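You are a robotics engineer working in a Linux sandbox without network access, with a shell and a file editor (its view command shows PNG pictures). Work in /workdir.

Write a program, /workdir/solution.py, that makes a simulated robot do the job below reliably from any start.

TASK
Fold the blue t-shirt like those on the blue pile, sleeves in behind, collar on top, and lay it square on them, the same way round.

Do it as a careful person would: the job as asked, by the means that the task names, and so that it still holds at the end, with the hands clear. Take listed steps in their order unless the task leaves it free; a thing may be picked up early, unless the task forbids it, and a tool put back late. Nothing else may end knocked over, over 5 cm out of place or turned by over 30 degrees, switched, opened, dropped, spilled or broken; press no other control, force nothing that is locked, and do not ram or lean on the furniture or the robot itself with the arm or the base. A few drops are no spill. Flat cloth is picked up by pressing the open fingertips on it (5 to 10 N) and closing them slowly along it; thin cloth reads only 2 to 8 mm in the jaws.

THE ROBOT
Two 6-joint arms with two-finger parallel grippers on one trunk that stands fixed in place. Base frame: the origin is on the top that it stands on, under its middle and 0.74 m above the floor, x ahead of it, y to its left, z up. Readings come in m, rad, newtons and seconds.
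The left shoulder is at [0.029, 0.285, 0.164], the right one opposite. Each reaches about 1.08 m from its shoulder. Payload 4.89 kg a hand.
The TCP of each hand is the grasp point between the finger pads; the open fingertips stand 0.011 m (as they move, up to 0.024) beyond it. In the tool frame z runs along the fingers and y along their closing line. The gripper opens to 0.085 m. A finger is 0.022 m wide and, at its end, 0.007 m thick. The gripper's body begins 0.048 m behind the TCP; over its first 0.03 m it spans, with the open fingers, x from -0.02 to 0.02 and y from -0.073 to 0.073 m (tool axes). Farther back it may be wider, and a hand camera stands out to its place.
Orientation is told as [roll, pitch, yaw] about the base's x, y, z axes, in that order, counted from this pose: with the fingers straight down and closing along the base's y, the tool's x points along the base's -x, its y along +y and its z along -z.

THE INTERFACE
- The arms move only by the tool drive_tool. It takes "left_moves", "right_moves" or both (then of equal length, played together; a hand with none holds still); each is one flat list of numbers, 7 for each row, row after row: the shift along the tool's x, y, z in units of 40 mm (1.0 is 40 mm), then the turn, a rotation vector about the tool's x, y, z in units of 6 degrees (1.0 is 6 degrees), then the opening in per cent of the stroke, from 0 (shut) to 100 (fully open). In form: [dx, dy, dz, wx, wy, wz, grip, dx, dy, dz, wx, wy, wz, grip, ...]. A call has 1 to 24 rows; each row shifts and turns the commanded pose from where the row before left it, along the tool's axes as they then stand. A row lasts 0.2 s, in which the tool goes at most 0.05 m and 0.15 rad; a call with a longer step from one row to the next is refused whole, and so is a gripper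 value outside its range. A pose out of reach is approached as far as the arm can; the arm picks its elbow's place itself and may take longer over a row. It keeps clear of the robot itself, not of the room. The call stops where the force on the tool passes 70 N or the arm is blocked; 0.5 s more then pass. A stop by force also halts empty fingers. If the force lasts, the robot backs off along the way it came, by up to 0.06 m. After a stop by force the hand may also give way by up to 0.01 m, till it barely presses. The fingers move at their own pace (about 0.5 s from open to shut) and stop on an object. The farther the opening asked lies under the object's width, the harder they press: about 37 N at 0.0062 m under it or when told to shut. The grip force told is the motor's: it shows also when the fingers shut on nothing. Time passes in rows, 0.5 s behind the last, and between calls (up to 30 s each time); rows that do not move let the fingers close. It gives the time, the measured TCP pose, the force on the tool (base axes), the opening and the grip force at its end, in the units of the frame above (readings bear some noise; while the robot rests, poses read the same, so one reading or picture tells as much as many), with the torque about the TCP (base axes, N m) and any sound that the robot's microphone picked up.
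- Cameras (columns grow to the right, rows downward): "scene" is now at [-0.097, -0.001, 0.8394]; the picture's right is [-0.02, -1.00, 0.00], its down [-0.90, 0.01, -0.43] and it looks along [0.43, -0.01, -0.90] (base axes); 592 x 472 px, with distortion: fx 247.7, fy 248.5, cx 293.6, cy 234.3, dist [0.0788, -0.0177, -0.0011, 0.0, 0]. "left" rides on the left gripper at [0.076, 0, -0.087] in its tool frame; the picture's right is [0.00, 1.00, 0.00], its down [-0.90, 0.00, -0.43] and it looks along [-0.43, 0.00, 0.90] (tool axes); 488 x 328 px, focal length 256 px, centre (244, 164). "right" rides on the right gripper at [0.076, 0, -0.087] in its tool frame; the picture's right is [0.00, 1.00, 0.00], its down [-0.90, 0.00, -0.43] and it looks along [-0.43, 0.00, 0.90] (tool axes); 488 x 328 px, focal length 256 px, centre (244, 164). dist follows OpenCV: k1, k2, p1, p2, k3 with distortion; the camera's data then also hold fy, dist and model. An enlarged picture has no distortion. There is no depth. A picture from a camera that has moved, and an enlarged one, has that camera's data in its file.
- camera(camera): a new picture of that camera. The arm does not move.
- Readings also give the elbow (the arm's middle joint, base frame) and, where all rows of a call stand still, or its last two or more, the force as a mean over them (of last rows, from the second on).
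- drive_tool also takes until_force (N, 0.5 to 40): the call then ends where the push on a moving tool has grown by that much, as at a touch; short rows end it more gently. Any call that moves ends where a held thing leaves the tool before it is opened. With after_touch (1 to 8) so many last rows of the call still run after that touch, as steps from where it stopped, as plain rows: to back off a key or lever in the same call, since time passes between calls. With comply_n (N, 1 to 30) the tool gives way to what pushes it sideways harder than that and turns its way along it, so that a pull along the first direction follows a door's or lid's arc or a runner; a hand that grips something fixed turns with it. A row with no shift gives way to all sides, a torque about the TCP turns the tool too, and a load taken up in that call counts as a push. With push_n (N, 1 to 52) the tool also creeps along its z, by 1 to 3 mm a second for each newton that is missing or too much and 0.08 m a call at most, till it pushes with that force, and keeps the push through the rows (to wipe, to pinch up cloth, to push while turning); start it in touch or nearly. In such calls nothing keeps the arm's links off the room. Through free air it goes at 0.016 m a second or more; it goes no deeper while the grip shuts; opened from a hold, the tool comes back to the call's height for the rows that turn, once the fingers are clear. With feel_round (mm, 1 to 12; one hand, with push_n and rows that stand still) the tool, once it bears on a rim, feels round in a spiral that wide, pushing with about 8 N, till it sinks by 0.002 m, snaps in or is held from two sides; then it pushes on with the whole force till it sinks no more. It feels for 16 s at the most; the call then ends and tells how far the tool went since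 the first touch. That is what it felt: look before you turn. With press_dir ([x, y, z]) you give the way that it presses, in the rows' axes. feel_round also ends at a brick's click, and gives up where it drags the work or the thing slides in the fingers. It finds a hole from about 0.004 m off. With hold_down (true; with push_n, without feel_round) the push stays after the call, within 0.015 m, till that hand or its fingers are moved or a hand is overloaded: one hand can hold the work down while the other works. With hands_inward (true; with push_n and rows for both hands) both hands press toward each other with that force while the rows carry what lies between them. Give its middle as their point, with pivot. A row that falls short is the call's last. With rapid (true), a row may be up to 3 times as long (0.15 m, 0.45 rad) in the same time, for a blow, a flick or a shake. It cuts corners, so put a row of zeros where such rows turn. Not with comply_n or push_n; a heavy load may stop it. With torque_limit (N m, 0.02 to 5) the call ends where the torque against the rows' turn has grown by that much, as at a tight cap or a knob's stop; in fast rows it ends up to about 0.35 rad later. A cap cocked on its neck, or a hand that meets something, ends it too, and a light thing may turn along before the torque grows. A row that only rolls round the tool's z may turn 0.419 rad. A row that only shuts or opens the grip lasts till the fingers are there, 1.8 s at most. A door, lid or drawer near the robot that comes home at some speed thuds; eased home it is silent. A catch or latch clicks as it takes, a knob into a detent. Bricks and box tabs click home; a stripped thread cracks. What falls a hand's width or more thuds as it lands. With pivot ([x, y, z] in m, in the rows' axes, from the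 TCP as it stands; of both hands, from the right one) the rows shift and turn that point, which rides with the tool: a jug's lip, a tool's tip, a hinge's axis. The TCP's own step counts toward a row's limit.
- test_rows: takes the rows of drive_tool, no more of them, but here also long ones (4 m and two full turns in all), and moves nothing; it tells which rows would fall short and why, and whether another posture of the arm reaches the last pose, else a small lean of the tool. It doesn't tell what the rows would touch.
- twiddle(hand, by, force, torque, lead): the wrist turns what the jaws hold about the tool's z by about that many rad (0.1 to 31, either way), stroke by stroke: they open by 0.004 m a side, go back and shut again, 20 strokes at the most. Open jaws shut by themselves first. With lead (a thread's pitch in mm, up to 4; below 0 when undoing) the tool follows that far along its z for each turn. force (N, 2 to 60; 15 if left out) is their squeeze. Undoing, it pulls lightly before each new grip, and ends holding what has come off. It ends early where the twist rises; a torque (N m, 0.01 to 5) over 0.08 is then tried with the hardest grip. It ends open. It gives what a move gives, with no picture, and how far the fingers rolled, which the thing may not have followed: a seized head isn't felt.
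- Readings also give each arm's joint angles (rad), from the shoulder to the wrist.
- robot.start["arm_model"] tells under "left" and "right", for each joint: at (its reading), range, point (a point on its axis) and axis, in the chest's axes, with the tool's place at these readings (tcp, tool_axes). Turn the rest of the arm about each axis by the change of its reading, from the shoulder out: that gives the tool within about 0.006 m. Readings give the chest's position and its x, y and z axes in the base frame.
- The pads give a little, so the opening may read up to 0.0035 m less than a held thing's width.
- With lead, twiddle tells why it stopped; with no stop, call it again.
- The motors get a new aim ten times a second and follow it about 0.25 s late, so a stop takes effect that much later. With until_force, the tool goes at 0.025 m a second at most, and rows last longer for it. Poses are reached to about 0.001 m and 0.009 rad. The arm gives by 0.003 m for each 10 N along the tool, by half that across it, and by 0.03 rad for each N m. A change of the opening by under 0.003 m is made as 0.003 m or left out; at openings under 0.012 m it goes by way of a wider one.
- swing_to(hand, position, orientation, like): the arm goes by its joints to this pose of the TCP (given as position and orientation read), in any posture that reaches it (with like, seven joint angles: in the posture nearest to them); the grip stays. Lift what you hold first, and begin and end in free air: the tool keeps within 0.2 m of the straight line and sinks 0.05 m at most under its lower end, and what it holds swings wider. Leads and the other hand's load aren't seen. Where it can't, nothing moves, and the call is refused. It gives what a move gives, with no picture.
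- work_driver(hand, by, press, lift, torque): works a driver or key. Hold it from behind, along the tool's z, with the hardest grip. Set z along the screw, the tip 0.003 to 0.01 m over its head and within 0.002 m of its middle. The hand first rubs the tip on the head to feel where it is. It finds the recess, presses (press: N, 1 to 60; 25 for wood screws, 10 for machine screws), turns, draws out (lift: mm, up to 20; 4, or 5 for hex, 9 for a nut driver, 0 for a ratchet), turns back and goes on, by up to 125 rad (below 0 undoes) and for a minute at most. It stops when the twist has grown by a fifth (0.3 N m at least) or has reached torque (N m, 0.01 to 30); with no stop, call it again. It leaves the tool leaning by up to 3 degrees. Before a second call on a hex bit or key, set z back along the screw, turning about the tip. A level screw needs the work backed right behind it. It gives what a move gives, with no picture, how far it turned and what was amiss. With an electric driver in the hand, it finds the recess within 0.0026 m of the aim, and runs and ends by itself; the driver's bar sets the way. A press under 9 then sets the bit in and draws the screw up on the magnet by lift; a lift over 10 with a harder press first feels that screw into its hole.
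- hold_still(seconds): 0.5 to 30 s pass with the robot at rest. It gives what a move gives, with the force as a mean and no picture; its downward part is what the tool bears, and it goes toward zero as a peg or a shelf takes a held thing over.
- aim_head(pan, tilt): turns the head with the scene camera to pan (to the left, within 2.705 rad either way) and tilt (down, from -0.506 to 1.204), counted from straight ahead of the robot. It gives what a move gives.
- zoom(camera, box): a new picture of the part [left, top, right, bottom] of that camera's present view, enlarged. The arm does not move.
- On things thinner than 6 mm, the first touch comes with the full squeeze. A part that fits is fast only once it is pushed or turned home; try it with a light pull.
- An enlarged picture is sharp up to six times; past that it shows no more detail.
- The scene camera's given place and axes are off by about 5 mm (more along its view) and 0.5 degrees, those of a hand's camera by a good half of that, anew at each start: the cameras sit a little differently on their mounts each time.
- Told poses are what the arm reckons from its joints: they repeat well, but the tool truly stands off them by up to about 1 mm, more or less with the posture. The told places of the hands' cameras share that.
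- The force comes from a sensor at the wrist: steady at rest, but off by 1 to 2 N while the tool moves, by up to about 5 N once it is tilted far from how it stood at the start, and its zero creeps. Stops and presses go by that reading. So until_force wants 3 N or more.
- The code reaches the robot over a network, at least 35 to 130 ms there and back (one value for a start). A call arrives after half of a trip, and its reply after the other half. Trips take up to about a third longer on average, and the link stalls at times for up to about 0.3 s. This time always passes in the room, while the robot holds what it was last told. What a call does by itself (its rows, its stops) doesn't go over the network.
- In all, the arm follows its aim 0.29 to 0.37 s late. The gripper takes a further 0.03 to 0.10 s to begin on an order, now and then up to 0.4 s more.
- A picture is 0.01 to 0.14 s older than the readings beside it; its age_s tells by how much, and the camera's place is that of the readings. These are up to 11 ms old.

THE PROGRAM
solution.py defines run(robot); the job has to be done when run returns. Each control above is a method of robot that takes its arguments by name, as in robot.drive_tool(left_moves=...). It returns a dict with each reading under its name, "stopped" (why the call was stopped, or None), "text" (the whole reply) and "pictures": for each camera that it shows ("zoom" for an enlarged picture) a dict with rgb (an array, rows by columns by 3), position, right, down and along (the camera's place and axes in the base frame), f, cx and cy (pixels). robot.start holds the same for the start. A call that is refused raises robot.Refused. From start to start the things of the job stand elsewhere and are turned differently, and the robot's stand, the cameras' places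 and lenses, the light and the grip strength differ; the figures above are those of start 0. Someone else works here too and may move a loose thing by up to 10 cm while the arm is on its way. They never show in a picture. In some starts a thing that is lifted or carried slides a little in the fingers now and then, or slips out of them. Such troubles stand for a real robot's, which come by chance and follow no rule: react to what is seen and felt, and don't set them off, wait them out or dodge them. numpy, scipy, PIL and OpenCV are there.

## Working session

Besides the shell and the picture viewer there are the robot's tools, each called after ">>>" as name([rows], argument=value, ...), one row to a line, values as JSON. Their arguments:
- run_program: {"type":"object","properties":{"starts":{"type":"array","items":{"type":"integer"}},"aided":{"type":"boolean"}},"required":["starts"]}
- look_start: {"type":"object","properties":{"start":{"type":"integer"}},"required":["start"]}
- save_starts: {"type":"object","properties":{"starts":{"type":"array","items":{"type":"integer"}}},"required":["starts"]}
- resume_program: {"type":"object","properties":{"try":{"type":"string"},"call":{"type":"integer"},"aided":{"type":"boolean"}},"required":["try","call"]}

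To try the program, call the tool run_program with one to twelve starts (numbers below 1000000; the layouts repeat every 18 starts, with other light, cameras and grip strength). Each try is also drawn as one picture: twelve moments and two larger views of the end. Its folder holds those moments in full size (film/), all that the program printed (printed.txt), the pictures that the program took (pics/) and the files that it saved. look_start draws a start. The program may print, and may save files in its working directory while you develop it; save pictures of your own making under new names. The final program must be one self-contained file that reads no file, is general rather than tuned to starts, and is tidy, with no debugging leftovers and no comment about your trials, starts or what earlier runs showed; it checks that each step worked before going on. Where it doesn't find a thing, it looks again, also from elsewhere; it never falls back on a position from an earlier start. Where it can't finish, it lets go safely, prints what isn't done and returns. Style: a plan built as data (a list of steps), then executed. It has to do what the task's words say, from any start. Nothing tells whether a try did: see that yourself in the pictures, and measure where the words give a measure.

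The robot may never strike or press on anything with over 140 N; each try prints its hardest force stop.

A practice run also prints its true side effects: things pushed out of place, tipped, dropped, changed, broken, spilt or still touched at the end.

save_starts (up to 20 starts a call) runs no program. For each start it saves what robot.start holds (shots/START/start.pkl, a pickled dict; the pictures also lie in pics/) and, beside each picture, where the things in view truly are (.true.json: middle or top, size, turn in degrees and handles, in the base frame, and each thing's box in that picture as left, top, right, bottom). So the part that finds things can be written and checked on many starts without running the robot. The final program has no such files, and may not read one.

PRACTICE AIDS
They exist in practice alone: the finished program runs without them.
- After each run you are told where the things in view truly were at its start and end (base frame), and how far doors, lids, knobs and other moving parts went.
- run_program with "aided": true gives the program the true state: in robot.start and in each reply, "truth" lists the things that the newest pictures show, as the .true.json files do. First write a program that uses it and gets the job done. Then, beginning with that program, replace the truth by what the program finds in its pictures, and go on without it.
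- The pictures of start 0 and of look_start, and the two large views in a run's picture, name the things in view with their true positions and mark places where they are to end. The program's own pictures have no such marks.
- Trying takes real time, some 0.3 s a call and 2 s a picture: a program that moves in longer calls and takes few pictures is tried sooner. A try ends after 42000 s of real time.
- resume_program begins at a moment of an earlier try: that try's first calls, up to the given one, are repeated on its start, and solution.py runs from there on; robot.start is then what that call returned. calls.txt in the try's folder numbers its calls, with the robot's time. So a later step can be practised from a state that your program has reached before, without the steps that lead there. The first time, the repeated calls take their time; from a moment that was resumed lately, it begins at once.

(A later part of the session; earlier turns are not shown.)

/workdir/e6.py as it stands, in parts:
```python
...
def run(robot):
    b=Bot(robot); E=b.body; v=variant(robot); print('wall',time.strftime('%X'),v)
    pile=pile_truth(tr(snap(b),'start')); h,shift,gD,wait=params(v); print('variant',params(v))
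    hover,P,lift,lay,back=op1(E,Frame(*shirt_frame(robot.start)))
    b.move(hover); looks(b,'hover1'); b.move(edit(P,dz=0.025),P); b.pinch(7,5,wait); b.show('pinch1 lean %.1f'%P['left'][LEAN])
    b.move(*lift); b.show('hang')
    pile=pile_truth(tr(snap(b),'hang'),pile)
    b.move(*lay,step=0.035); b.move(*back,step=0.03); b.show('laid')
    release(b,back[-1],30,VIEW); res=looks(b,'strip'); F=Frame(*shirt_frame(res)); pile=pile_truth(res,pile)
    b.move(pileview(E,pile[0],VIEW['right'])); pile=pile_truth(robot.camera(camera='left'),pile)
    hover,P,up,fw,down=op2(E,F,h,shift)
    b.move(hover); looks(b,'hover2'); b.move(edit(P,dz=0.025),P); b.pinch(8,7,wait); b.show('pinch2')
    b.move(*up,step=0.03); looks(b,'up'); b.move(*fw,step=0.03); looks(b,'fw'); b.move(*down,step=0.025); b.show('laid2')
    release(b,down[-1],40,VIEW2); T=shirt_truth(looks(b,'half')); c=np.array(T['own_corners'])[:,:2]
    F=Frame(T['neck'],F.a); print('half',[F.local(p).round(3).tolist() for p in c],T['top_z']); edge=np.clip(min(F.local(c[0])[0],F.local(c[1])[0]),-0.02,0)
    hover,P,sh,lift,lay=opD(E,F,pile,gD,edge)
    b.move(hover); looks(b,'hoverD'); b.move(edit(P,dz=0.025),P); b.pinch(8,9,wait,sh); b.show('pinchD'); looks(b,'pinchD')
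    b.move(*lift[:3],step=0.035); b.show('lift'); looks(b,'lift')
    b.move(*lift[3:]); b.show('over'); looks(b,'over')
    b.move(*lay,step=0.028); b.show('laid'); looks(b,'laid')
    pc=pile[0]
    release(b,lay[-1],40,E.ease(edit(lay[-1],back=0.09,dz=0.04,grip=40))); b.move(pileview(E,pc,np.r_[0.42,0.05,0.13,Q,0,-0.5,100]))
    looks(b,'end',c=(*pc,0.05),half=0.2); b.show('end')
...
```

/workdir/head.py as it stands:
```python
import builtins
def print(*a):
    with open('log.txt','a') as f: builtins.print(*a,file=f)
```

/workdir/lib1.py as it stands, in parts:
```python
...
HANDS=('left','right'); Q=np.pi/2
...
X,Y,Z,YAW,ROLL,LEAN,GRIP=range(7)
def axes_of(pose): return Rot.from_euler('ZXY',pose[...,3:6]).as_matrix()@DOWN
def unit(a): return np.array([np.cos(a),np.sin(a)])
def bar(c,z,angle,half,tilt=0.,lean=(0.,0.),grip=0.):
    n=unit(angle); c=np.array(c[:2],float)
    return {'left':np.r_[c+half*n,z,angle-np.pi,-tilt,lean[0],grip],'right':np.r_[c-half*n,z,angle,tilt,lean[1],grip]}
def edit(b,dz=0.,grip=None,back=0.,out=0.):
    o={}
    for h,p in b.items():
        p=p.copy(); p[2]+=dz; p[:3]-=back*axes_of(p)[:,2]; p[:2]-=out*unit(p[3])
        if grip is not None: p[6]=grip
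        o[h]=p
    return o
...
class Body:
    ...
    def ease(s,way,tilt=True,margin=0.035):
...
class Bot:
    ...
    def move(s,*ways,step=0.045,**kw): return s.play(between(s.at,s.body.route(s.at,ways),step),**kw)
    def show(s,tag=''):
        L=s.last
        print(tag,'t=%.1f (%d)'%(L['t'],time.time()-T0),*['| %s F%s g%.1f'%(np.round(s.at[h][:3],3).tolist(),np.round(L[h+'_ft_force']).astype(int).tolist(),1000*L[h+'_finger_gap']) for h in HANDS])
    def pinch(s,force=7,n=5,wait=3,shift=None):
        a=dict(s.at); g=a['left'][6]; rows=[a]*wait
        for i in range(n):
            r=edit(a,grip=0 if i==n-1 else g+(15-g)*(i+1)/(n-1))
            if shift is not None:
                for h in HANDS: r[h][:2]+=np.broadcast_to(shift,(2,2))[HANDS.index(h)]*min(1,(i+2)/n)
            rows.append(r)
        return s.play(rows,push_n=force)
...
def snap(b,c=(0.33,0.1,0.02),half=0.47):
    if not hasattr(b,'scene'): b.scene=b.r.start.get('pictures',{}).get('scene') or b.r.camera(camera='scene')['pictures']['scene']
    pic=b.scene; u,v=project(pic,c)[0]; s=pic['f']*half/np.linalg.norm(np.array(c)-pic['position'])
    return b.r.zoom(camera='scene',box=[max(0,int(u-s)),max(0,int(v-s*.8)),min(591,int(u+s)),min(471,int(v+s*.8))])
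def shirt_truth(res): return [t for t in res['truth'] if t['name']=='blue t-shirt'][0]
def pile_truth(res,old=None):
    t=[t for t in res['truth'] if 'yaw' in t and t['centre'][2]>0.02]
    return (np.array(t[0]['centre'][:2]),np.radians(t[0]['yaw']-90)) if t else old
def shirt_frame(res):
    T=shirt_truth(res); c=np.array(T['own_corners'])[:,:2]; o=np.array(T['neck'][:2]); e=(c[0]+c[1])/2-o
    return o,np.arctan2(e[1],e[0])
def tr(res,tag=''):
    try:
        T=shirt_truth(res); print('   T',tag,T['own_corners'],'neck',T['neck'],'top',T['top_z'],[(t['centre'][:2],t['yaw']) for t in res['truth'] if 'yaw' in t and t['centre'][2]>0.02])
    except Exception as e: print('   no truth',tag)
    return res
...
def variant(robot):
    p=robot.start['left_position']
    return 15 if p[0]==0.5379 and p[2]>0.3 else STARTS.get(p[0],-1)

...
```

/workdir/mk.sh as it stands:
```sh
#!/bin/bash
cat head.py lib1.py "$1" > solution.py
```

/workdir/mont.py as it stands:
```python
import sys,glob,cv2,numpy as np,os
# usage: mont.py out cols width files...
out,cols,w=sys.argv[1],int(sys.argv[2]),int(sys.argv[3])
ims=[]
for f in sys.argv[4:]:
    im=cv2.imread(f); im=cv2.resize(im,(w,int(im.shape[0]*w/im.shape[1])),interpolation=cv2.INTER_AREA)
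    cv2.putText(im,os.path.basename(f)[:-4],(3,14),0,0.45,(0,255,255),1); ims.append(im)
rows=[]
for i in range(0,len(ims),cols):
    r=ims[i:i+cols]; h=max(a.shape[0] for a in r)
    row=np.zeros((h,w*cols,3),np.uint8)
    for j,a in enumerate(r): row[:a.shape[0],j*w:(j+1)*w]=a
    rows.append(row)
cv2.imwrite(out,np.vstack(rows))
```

View /workdir/my/m.png

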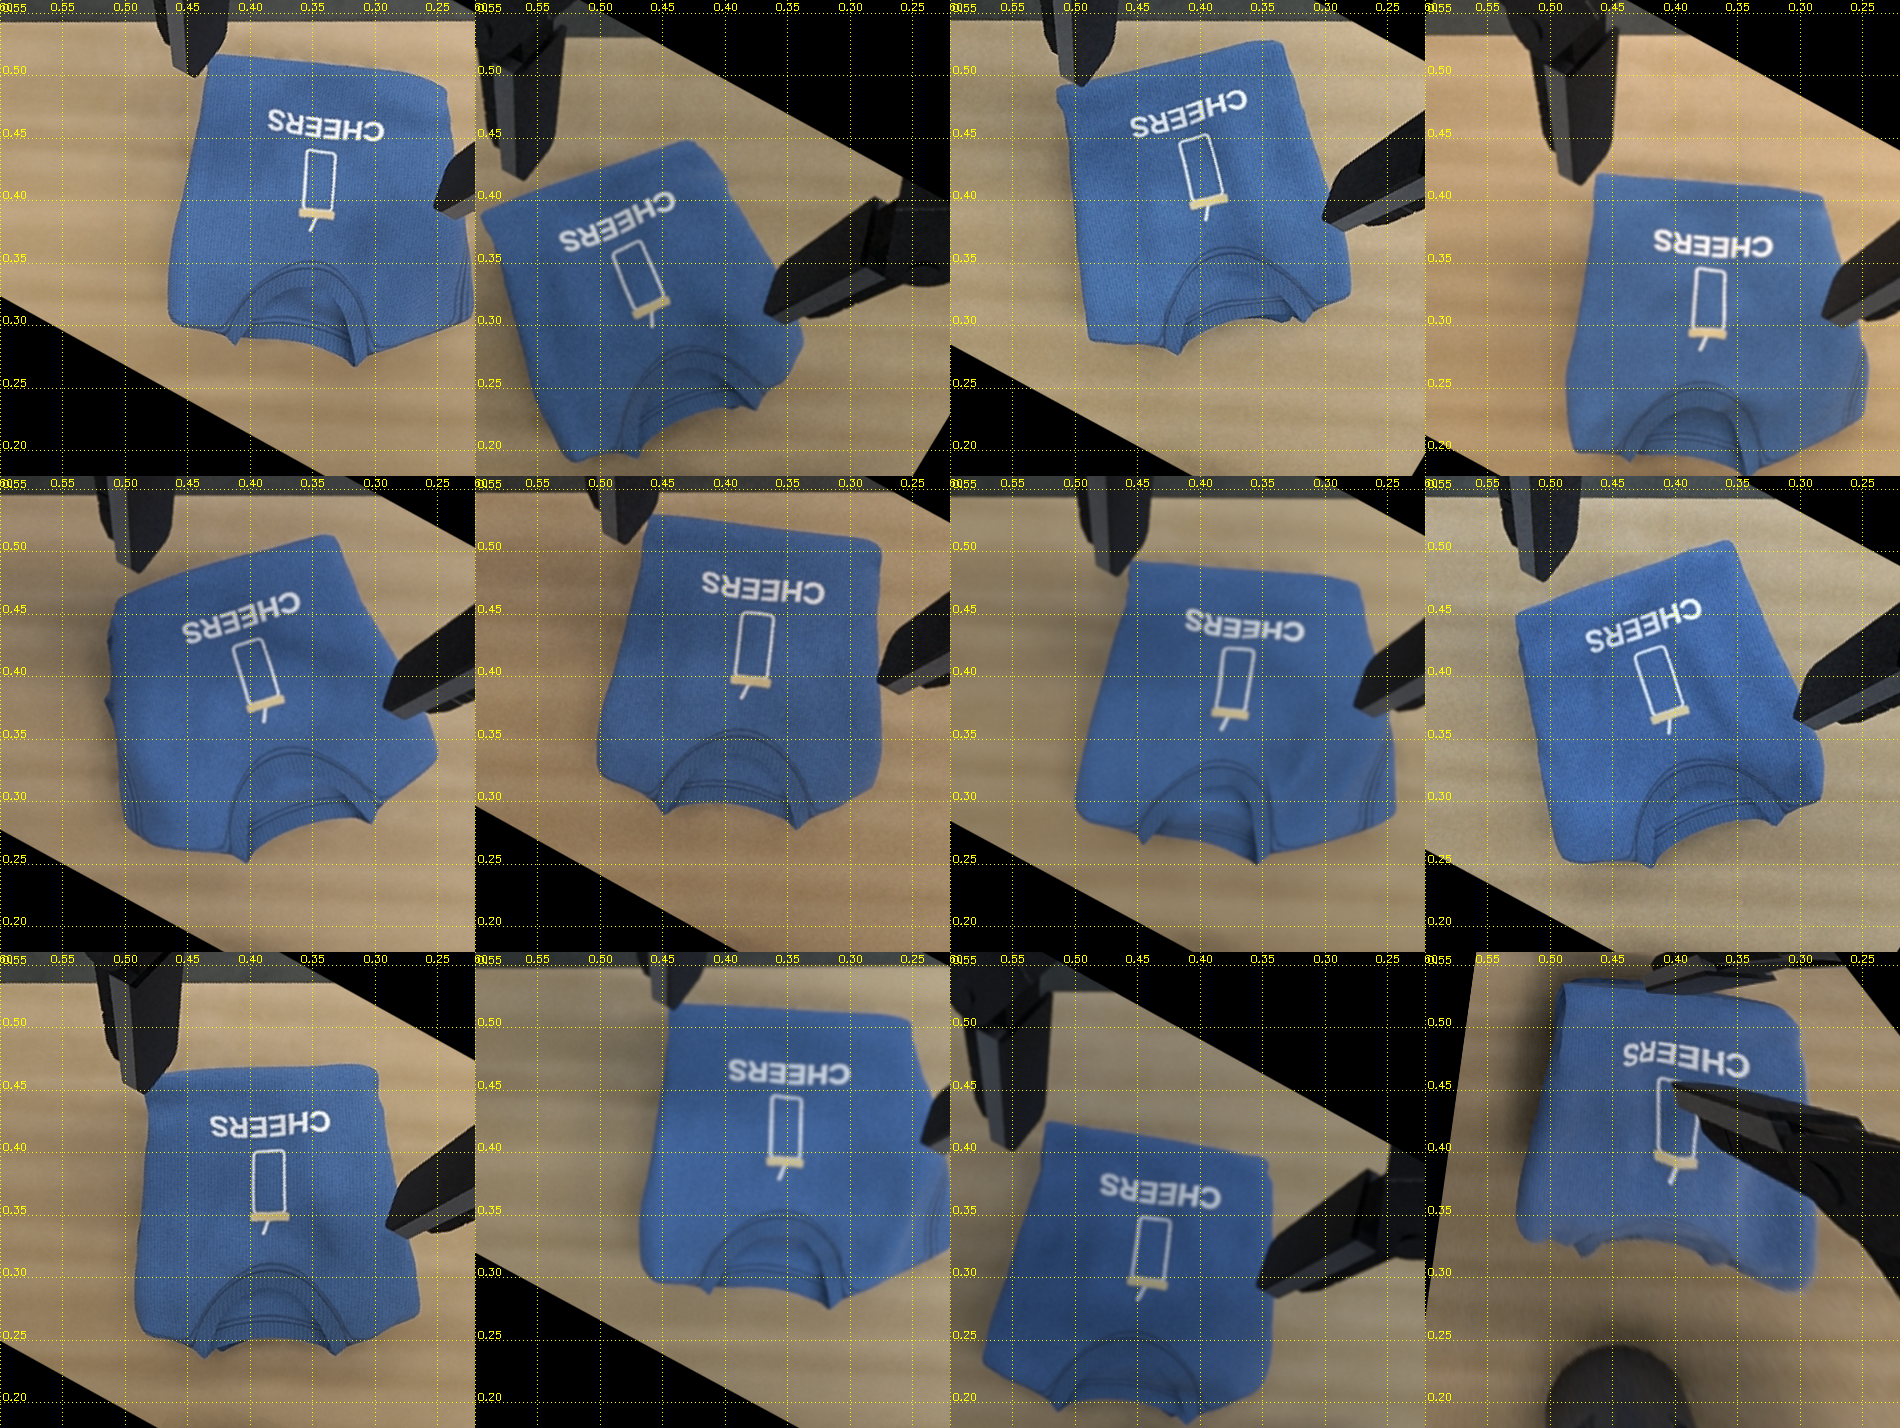

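```bash
cd /workdir && cat > an6.py <<'E'
import re,ast,sys,numpy as np
run=sys.argv[1]
for i in map(int,sys.argv[2:]):
    print('==',i)
    for l in open(f'runs/{run}_start{i}/log.txt'):
        m=re.match(r'\s+T (\w+) (\[\[.*?\]\]) neck (\[.*?\]) top ([\d.]+)',l)
        if l.startswith(('pinch2','variant')): print(l.strip()[:150])
        if m and m[1] not in('start','hover','hang','turn','hover2','hover1'):
            c=np.array(ast.literal_eval(m[2])); n=np.array(ast.literal_eval(m[3]))
            print('  %-6s hem gap %.3f sleeve gap %.3f  z'%(m[1],np.linalg.norm(c[0]-c[1]),np.linalg.norm(c[2]-c[3])),c[:,2],n[2],'| rel neck',np.round(c[:,:2]-n[:2],3).tolist(),m[4])
E
python an6.py 006 2 5 8 11 1 7 10; python mont.py my/m.png 4 480 $(for i in 2 5 8; do ./P 006 zoom 7 $i;  ./P 006 zoom 8 $i; ./P 006 left 7 $i; ./P 006 right 6 $i; done)
```

```text
== 2
variant -0.4 0.03 70
  strip  hem gap 0.068 sleeve gap 0.096  z [0.002 0.002 0.005 0.001] 0.002 | rel neck [[-0.029, -0.434], [0.039, -0.429], [-0.018, -0.09], [0.078, -0.098]] 0.023
pinch2 t=47.0 (1801) | [0.517, -0.004, 0.002] F[0, 0, 8] g8.7 | [0.392, -0.004, 0.005] F[0, 0, 9] g7.2
  carry  hem gap 0.113 sleeve gap 0.047  z [0.101 0.113 0.166 0.159] 0.104 | rel neck [[-0.007, -0.068], [0.043, 0.033], [0.01, -0.021], [0.045, 0.01]] 0.319
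  over   hem gap 0.108 sleeve gap 0.045  z [0.08  0.093 0.147 0.139] 0.088 | rel neck [[0.043, -0.055], [0.011, 0.047], [0.021, -0.008], [0.025, 0.036]] 0.297
  laid   hem gap 0.115 sleeve gap 0.037  z [0.06  0.058 0.052 0.048] 0.044 | rel neck [[0.033, -0.056], [0.009, 0.056], [0.057, 0.006], [0.056, 0.043]] 0.077
  end    hem gap 0.115 sleeve gap 0.037  z [0.058 0.058 0.052 0.047] 0.043 | rel neck [[0.034, -0.056], [0.009, 0.056], [0.059, 0.006], [0.058, 0.043]] 0.075
== 5
variant -0.25 0.02 70
  strip  hem gap 0.059 sleeve gap 0.098  z [0.002 0.001 0.005 0.001] 0.002 | rel neck [[-0.016, -0.431], [0.043, -0.427], [-0.021, -0.088], [0.077, -0.093]] 0.022
pinch2 t=43.9 (1558) | [0.525, -0.004, 0.003] F[-1, -1, 8] g8.5 | [0.378, -0.007, 0.003] F[1, -2, 7] g6.4
  carry  hem gap 0.105 sleeve gap 0.041  z [0.103 0.112 0.155 0.145] 0.098 | rel neck [[-0.003, -0.055], [0.069, 0.021], [0.004, -0.019], [0.042, -0.006]] 0.319
  over   hem gap 0.101 sleeve gap 0.038  z [0.085 0.091 0.137 0.125] 0.082 | rel neck [[0.028, -0.048], [0.043, 0.052], [0.015, -0.014], [0.036, 0.015]] 0.297
  laid   hem gap 0.108 sleeve gap 0.026  z [0.048 0.055 0.054 0.049] 0.043 | rel neck [[0.011, -0.047], [0.037, 0.058], [0.053, -0.02], [0.054, 0.006]] 0.073
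  end    hem gap 0.108 sleeve gap 0.026  z [0.048 0.054 0.054 0.049] 0.043 | rel neck [[0.012, -0.047], [0.037, 0.058], [0.054, -0.02], [0.054, 0.006]] 0.074
== 8
variant -0.4 0.02 70
  strip  hem gap 0.066 sleeve gap 0.095  z [0.002 0.002 0.005 0.001] 0.002 | rel neck [[-0.027, -0.432], [0.039, -0.429], [-0.018, -0.09], [0.077, -0.096]] 0.023
pinch2 t=44.0 (1138) | [0.528, -0.003, 0.002] F[1, 1, 9] g8.0 | [0.382, -0.004, 0.004] F[0, 0, 8] g6.5
  carry  hem gap 0.140 sleeve gap 0.049  z [0.101 0.106 0.165 0.145] 0.1 | rel neck [[-0.01, -0.078], [0.066, 0.04], [0.004, -0.04], [0.036, -0.008]] 0.32
  over   hem gap 0.142 sleeve gap 0.043  z [0.081 0.086 0.146 0.124] 0.084 | rel neck [[0.036, -0.072], [0.025, 0.069], [0.025, -0.027], [0.031, 0.01]] 0.298
  laid   hem gap 0.138 sleeve gap 0.038  z [0.057 0.054 0.051 0.047] 0.043 | rel neck [[0.02, -0.065], [0.021, 0.073], [0.063, -0.021], [0.051, 0.015]] 0.077
  end    hem gap 0.138 sleeve gap 0.039  z [0.056 0.054 0.051 0.047] 0.043 | rel neck [[0.019, -0.065], [0.02, 0.073], [0.062, -0.022], [0.05, 0.015]] 0.079
== 11
variant -0.25 0.03 70
  strip  hem gap 0.067 sleeve gap 0.096  z [0.002 0.002 0.005 0.001] 0.002 | rel neck [[-0.024, -0.433], [0.043, -0.427], [-0.013, -0.087], [0.082, -0.096]] 0.023
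pinch2 t=37.3 (1201) | [0.515, -0.006, 0.003] F[0, -2, 9] g7.7 | [0.388, -0.008, 0.004] F[1, 0, 7] g5.3
  carry  hem gap 0.118 sleeve gap 0.040  z [0.099 0.112 0.161 0.154] 0.103 | rel neck [[-0.021, -0.076], [0.047, 0.019], [0.01, -0.026], [0.039, 0.0]] 0.318
  over   hem gap 0.113 sleeve gap 0.035  z [0.078 0.092 0.142 0.134] 0.087 | rel neck [[0.024, -0.077], [0.031, 0.035], [0.025, -0.015], [0.032, 0.018]] 0.296
  laid   hem gap 0.132 sleeve gap 0.037  z [0.06  0.056 0.059 0.051] 0.043 | rel neck [[-0.004, -0.085], [0.036, 0.041], [0.052, -0.017], [0.07, 0.014]] 0.077
  end    hem gap 0.132 sleeve gap 0.037  z [0.059 0.055 0.058 0.051] 0.043 | rel neck [[-0.004, -0.085], [0.036, 0.041], [0.052, -0.017], [0.07, 0.014]] 0.077
== 1
variant -0.25 0.02 55
  strip  hem gap 0.065 sleeve gap 0.096  z [0.002 0.001 0.005 0.001] 0.002 | rel neck [[-0.022, -0.433], [0.043, -0.426], [-0.021, -0.088], [0.075, -0.095]] 0.022
pinch2 t=45.2 (1490) | [0.524, -0.004, 0.002] F[0, -2, 7] g6.5 | [0.379, -0.007, 0.003] F[1, 0, 8] g6.8
  carry  hem gap 0.130 sleeve gap 0.039  z [0.088 0.11  0.157 0.141] 0.097 | rel neck [[0.002, -0.081], [0.044, 0.04], [0.006, -0.014], [0.038, 0.002]] 0.317
  over   hem gap 0.127 sleeve gap 0.037  z [0.072 0.088 0.139 0.12 ] 0.081 | rel neck [[0.061, -0.047], [-0.015, 0.053], [0.022, -0.002], [0.018, 0.03]] 0.295
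  laid   hem gap 0.135 sleeve gap 0.029  z [0.043 0.061 0.057 0.052] 0.043 | rel neck [[0.047, -0.061], [0.018, 0.07], [0.06, 0.011], [0.041, 0.032]] 0.078
  end    hem gap 0.136 sleeve gap 0.029  z [0.043 0.058 0.056 0.05 ] 0.043 | rel neck [[0.048, -0.06], [0.015, 0.071], [0.059, 0.011], [0.04, 0.032]] 0.079
== 7
variant -0.25 0.03 55
  strip  hem gap 0.067 sleeve gap 0.097  z [0.002 0.001 0.005 0.001] 0.002 | rel neck [[-0.026, -0.432], [0.041, -0.427], [-0.021, -0.086], [0.075, -0.095]] 0.022
pinch2 t=52.4 (2143) | [0.516, -0.007, 0.002] F[1, -2, 7] g7.8 | [0.389, -0.009, 0.004] F[2, 0, 7] g7.8
  carry  hem gap 0.112 sleeve gap 0.054  z [0.098 0.101 0.153 0.154] 0.099 | rel neck [[0.015, -0.061], [0.056, 0.043], [0.013, -0.026], [0.04, 0.021]] 0.314
  over   hem gap 0.122 sleeve gap 0.041  z [0.079 0.082 0.132 0.133] 0.083 | rel neck [[0.056, -0.044], [0.007, 0.068], [0.023, -0.005], [0.017, 0.036]] 0.294
  laid   hem gap 0.130 sleeve gap 0.031  z [0.048 0.049 0.055 0.053] 0.043 | rel neck [[0.029, -0.048], [-0.012, 0.075], [0.055, 0.016], [0.05, 0.047]] 0.079
  end    hem gap 0.130 sleeve gap 0.030  z [0.048 0.047 0.055 0.053] 0.043 | rel neck [[0.03, -0.048], [-0.012, 0.075], [0.054, 0.016], [0.049, 0.046]] 0.078
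== 10
variant -0.4 0.03 55
  strip  hem gap 0.060 sleeve gap 0.100  z [0.002 0.001 0.005 0.001] 0.002 | rel neck [[-0.02, -0.43], [0.04, -0.427], [-0.021, -0.087], [0.079, -0.094]] 0.022
pinch2 t=47.8 (1965) | [0.517, -0.01, 0.002] F[1, 0, 7] g8.0 | [0.392, -0.011, 0.006] F[1, 0, 7] g7.6
  carry  hem gap 0.096 sleeve gap 0.042  z [0.097 0.103 0.158 0.128] 0.098 | rel neck [[-0.004, -0.055], [0.048, 0.025], [0.001, -0.02], [0.03, -0.022]] 0.313
  over   hem gap 0.091 sleeve gap 0.033  z [0.083 0.084 0.137 0.107] 0.083 | rel neck [[0.033, -0.052], [0.032, 0.039], [0.006, -0.012], [0.02, -0.012]] 0.294
  laid   hem gap 0.095 sleeve gap 0.022  z [0.045 0.056 0.058 0.056] 0.043 | rel neck [[0.012, -0.044], [0.03, 0.049], [0.053, -0.015], [0.033, -0.006]] 0.076
  end    hem gap 0.095 sleeve gap 0.023  z [0.045 0.055 0.057 0.054] 0.043 | rel neck [[0.012, -0.045], [0.029, 0.048], [0.052, -0.016], [0.032, -0.006]] 0.076
```

View /workdir/my/m.png

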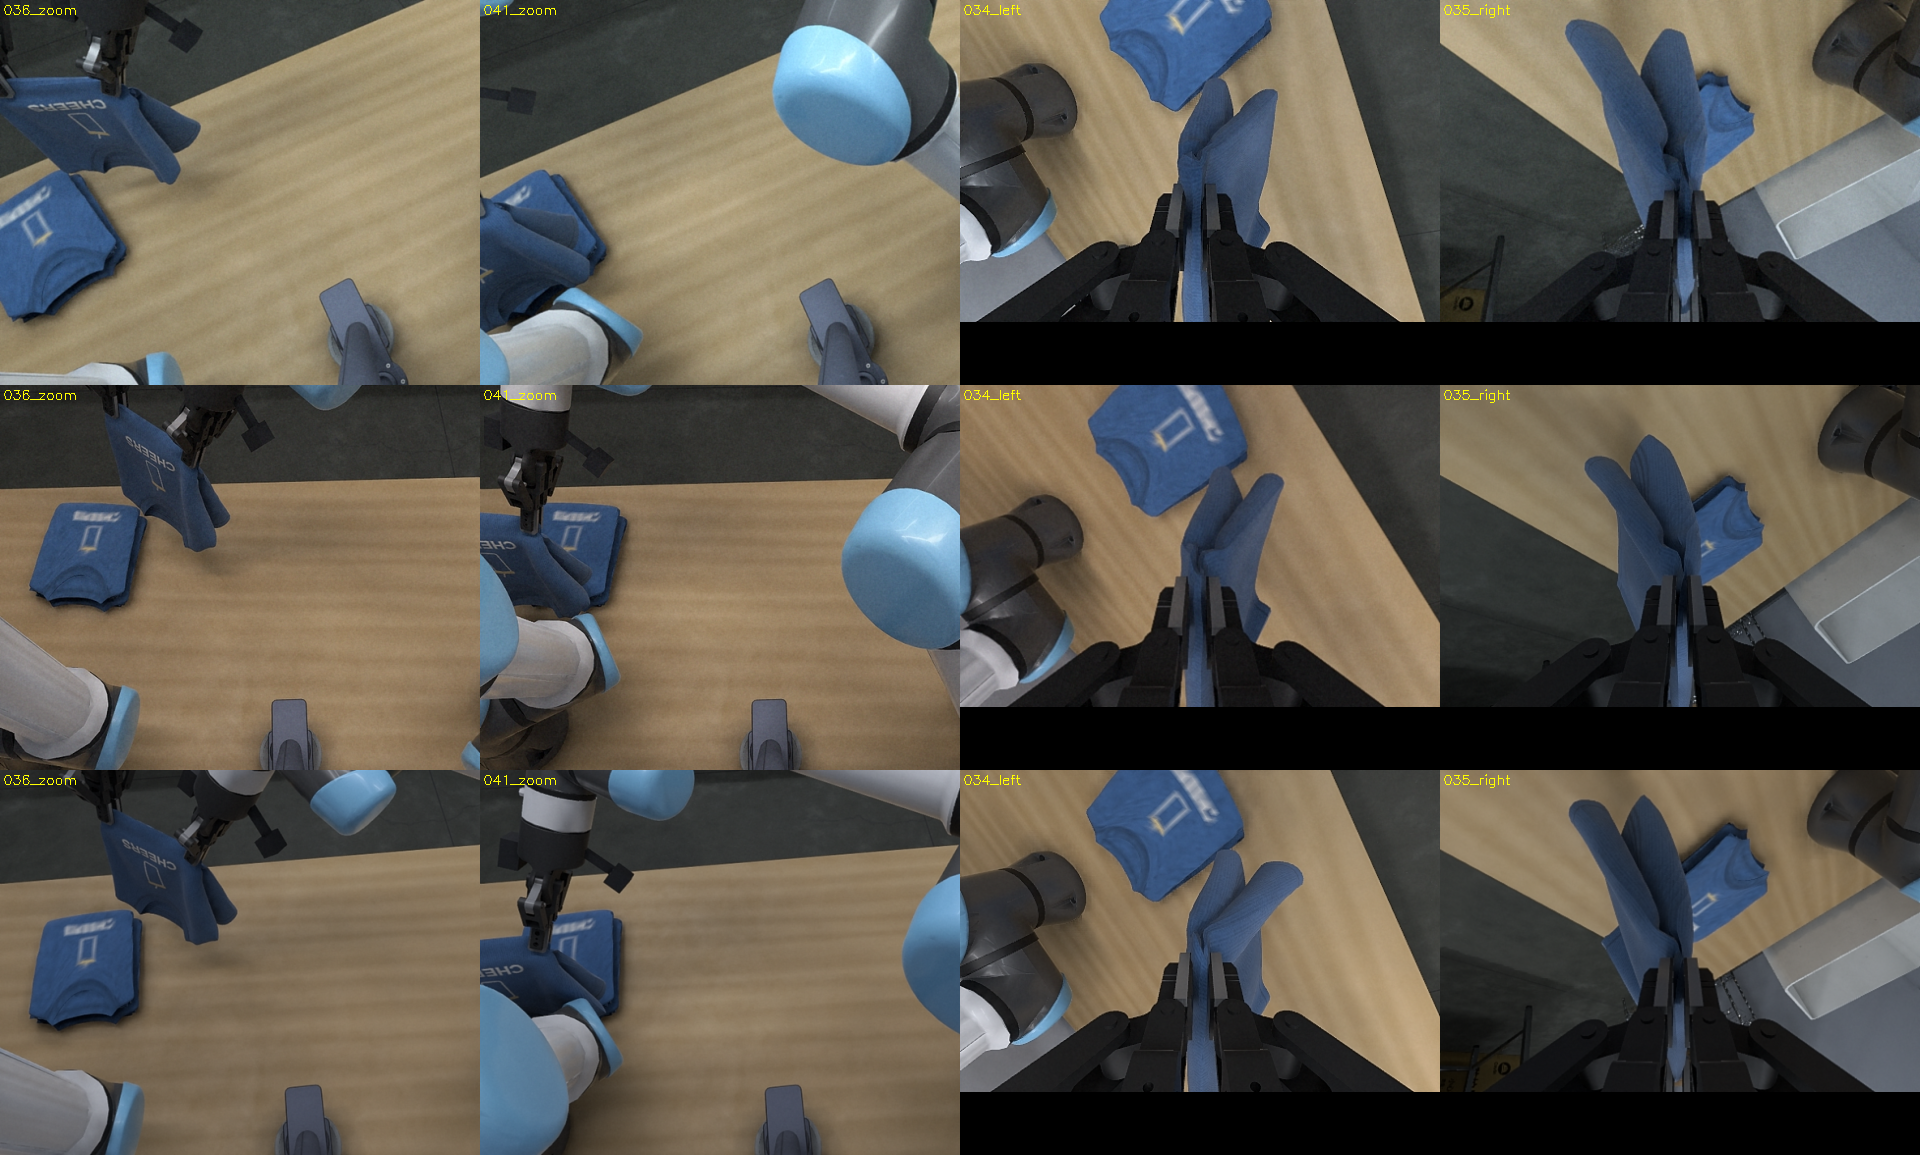

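```bash
cd /workdir && cat > e7.py <<'E'

def posed(p,yaw,w,grip): return np.r_[p,yaw,-w@unit(yaw+Q),w@unit(yaw),grip]
def pair(pl,pr,tilt=0.,lean=(0.,0.),grip=0.,near=0.):
    """+tilt: wrists toward (right->left direction)-90deg; +lean: wrists inward"""
    d=np.array(pl)-pr; angle=near+(np.arctan2(d[1],d[0])-near+np.pi)%(2*np.pi)-np.pi
    t=tilt*unit(angle-Q); n=unit(angle)
    return {'left':posed(pl,angle-np.pi,t-lean[0]*n,grip),'right':posed(pr,angle,t+lean[1]*n,grip)}
class Frame:
    def __init__(s,o,a): s.o=np.array(o[:2],float); s.a=a; s.ex,s.n=unit(a),unit(a+Q)
    def __call__(s,x,u,z=0.): return np.r_[s.o+x*s.ex+u*s.n,z]
    def local(s,p): d=np.array(p[:2])-s.o; return np.array([d@s.ex,d@s.n])
def seat(P):
    for h in HANDS:
        R=axes_of(P[h]); P[h][Z]+=0.011*abs(R[2,0])+(0.00043*P[h][GRIP]+0.005)*abs(R[2,1])
    return P
def looks(b,tag,**k):
    b.r.camera(camera='left'); b.r.camera(camera='right'); return tr(snap(b,**k),tag)
def pileview(E,pc,right): return E.ease({'left':np.r_[pc[0]+0.02,pc[1]+0.02,0.22,-0.5,0,0.4,100],'right':right})
def away(E,way,g):
    op=edit(way,grip=g); return [op,op,edit(op,back=0.015),edit(op,back=0.03),E.ease(edit(op,back=0.065),margin=0.025)]
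def release(b,way,g,*more): b.move(*away(b.body,way,g),*more)

WORK=Frame((0.44,0.20),-Q)
def op1(E,F,ws,wh):
    s0,s1=0.020,0.418; pl,pr=F(s0,ws/2+0.002,0.004),F(s1,wh/2+0.002,0.004); c=(pl+pr)[:2]/2; H=np.linalg.norm(pl-pr)/2; W=WORK; end=W.a+np.pi
    P=seat(E.ease(pair(pl,pr,grip=36,near=np.pi),tilt=False,margin=0.03)); L=np.array([P[h][LEAN] for h in HANDS]); ang=P['right'][YAW]
    hover=E.ease(bar(c+[0.03,-0.3*c[1]],0.15,ang,H-0.03,0,L,36))
    def B(p,z,f): return E.ease(bar(p,z,ang+(end-ang)*f,H+0.003,0,L),margin=0.025)
    def C(u,z,tilt=0):
        k=np.array([ws,wh])/0.187; a,b=W(s0,u*k[0],0.016+(z-0.016)*k[0]),W(s1,u*k[1],0.016+(z-0.016)*k[1]); m=(a+b)/2; d=(a-b)/np.linalg.norm(a-b)*(H+0.003)
        return E.ease(pair(m+d,m-d,tilt,L,near=Q),margin=0.025)
    lift=[B((c[0]+0.03,c[1]*0.85),0.066,0),B((0.41,c[1]*0.4),0.176,0.16),B((0.46,0),0.276,0.4),B((0.50,-0.02),0.34,0.65),B(W(0.22,0.125),0.368,1)]
    lay=[B(W(0.22,0.105),0.338,1),C(-0.025,0.25),C(-0.125,0.186)]
    back=[C(*k) for k in((-0.055,0.176,0.15),(0.005,0.106,0.35),(0.07,0.036,0.5),(0.09,0.016,0.5))]
    return hover,P,lift,lay,back
def op2(E,F,pile,t,toe,s0=0.217):
    pc,pa=pile; G=Frame(pc,pa); L=np.array([0,-0.25])-2.5*(0.07-t)*np.array([1.5,1])
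    P=seat(pair(F(s0,t,0.008),F(s0,-t,0.008),0,L,70)); c=F(s0,0)
    def B(p,z,k,tilt=0,toe=toe): return E.ease(bar(p,z,F.a+Q+(pa-F.a)*k,t+0.001,tilt,L-toe),margin=0.02)
    lift=[B(c,0.10,0,0,toe/2),B(c,0.236,0),B((c[:2]+pc)/2,0.30,0.6,0.3),B(G(-0.07,-0.05),0.30,1,0.6),B(G(-0.11,0),0.28,1,0.6)]
    lay=[B(G(d,0),z,1,0.6,toe*k) for d,z,k in ((-0.10,0.25,1),(-0.05,0.202,1),(0.005,0.151,1),(0.08,0.078,0.5),(0.098,0.058,0.2))]
    return edit(P,dz=0.11),P,lift,lay
def params(v): return (0.062,0.047,0.034)[v%3],(0,0.25)[v//3%2],((0.178,0.178),(0.164,0.176))[v//6%2]
def strip_frame(res,F0):
    T=shirt_truth(res); return Frame(T['neck'],F0)
def run(robot):
    b=Bot(robot); E=b.body; v=variant(robot); print('wall',time.strftime('%X'),v)
    pile=pile_truth(tr(snap(b),'start')); t,toe,w=params(v); print('variant',params(v))
    hover,P,lift,lay,back=op1(E,Frame(*shirt_frame(robot.start)),*w)
    b.move(hover); looks(b,'hover1'); b.move(edit(P,dz=0.025),P); b.pinch(7,5,2); b.show('pinch1 lean %.1f'%P['left'][LEAN])
    b.move(*lift); b.show('hang')
    pile=pile_truth(tr(snap(b),'hang'),pile)
    b.move(*lay,step=0.035); b.move(*back,step=0.03); b.show('laid')
    release(b,back[-1],30,VIEW); res=looks(b,'strip'); F=Frame(*shirt_frame(res)); pile=pile_truth(res,pile)
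    if pile is None: b.move(pileview(E,(0.35,0.4),VIEW['right'])); pile=pile_truth(robot.camera(camera='left'),pile)
    hover,P,lift,lay=op2(E,F,pile,t,toe)
    b.move(hover); looks(b,'hover2'); b.move(edit(P,dz=0.025),P); b.pinch(8,7,2); b.show('pinch2')
    b.move(*lift[:3]); b.show('carry'); looks(b,'carry')
    b.move(*lift[3:]); b.move(*lay,step=0.028); b.show('laid')
    pc=pile[0]
    release(b,lay[-1],35,E.ease(edit(lay[-1],back=0.09,dz=0.04,grip=35))); b.move(pileview(E,pc,np.r_[0.42,0.05,0.13,Q,0,-0.5,100]))
    looks(b,'end',c=(*pc,0.05),half=0.2); b.show('end')
VIEW=edit(bar((0.47,-0.03),0.22,Q,0.2),grip=100)
E
./mk.sh e7.py; cat chk.py
```

```text
import json,pickle,numpy as np,sys
src=open('solution.py').read().split('\n',3)[3]; exec(src)
for i in range(18):
    d=pickle.load(open(f'shots/{i}/start.pkl','rb')); res={'truth':json.load(open(f'shots/{i}/pics/000_scene.true.json'))['things']}
    class R: start=d
    b=Bot(R); E=b.body; h,shift,gD,wait=params(i)
    pile=pile_truth(res); rel=lambda w:away(E,w,35)
    hover,P,lift,lay,back=op1(E,Frame(*shirt_frame(res))); segs=[[hover,edit(P,dz=.03),P],lift+lay+back+rel(back[-1])+[VIEW,pileview(E,pile[0],VIEW['right'])]]
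    hover,P,up,fw,down=op2(E,WORK,h,shift); segs+=[[hover,P],up+fw+down+rel(down[-1])+[VIEW2]]; e2=down[-1]
    hover,P,shift,lift,lay=opD(E,Frame(WORK(WORK.local(e2['left'])[0]-0.195,0),WORK.a),pile,gD,0); segs+=[[hover,P],lift,lay,rel(lay[-1])+[E.ease(edit(lay[-1],back=0.09,dz=0.04)),pileview(E,pile[0],np.r_[0.42,0.05,0.13,Q,0,-0.5,100])]]
    cur=b.at; out=[]
    for ways in segs:
        rows=between(cur,E.route(cur,ways)); out.append(E.why(rows)[:12].replace('0.0','').ljust(9)); cur=ways[-1]
        for r0,r1 in zip(rows,rows[1:]):
            for h in HANDS:
                if Rot.from_matrix(axes_of(r0[h]).T@axes_of(r1[h])).magnitude()>0.147: print('TURN')
    print('%2d'%i,'|'.join(out),*[np.round(x,2).tolist() for x in(e2['left'][[1,4,5]],e2['right'][4:6],lay[-1]['left'][4:6],lay[-1]['right'][4:6])])
    if len(sys.argv)>1 and i==int(sys.argv[1]):
        cur=b.at
        for ways in segs:
            print('--')
            for w in ways: print(np.round(w['left'][:6],2).tolist(),np.round(w['right'][:6],2).tolist(),'at',E.why([w]),'path',E.why(between(cur,E.route(cur,[w])))); cur=w
```

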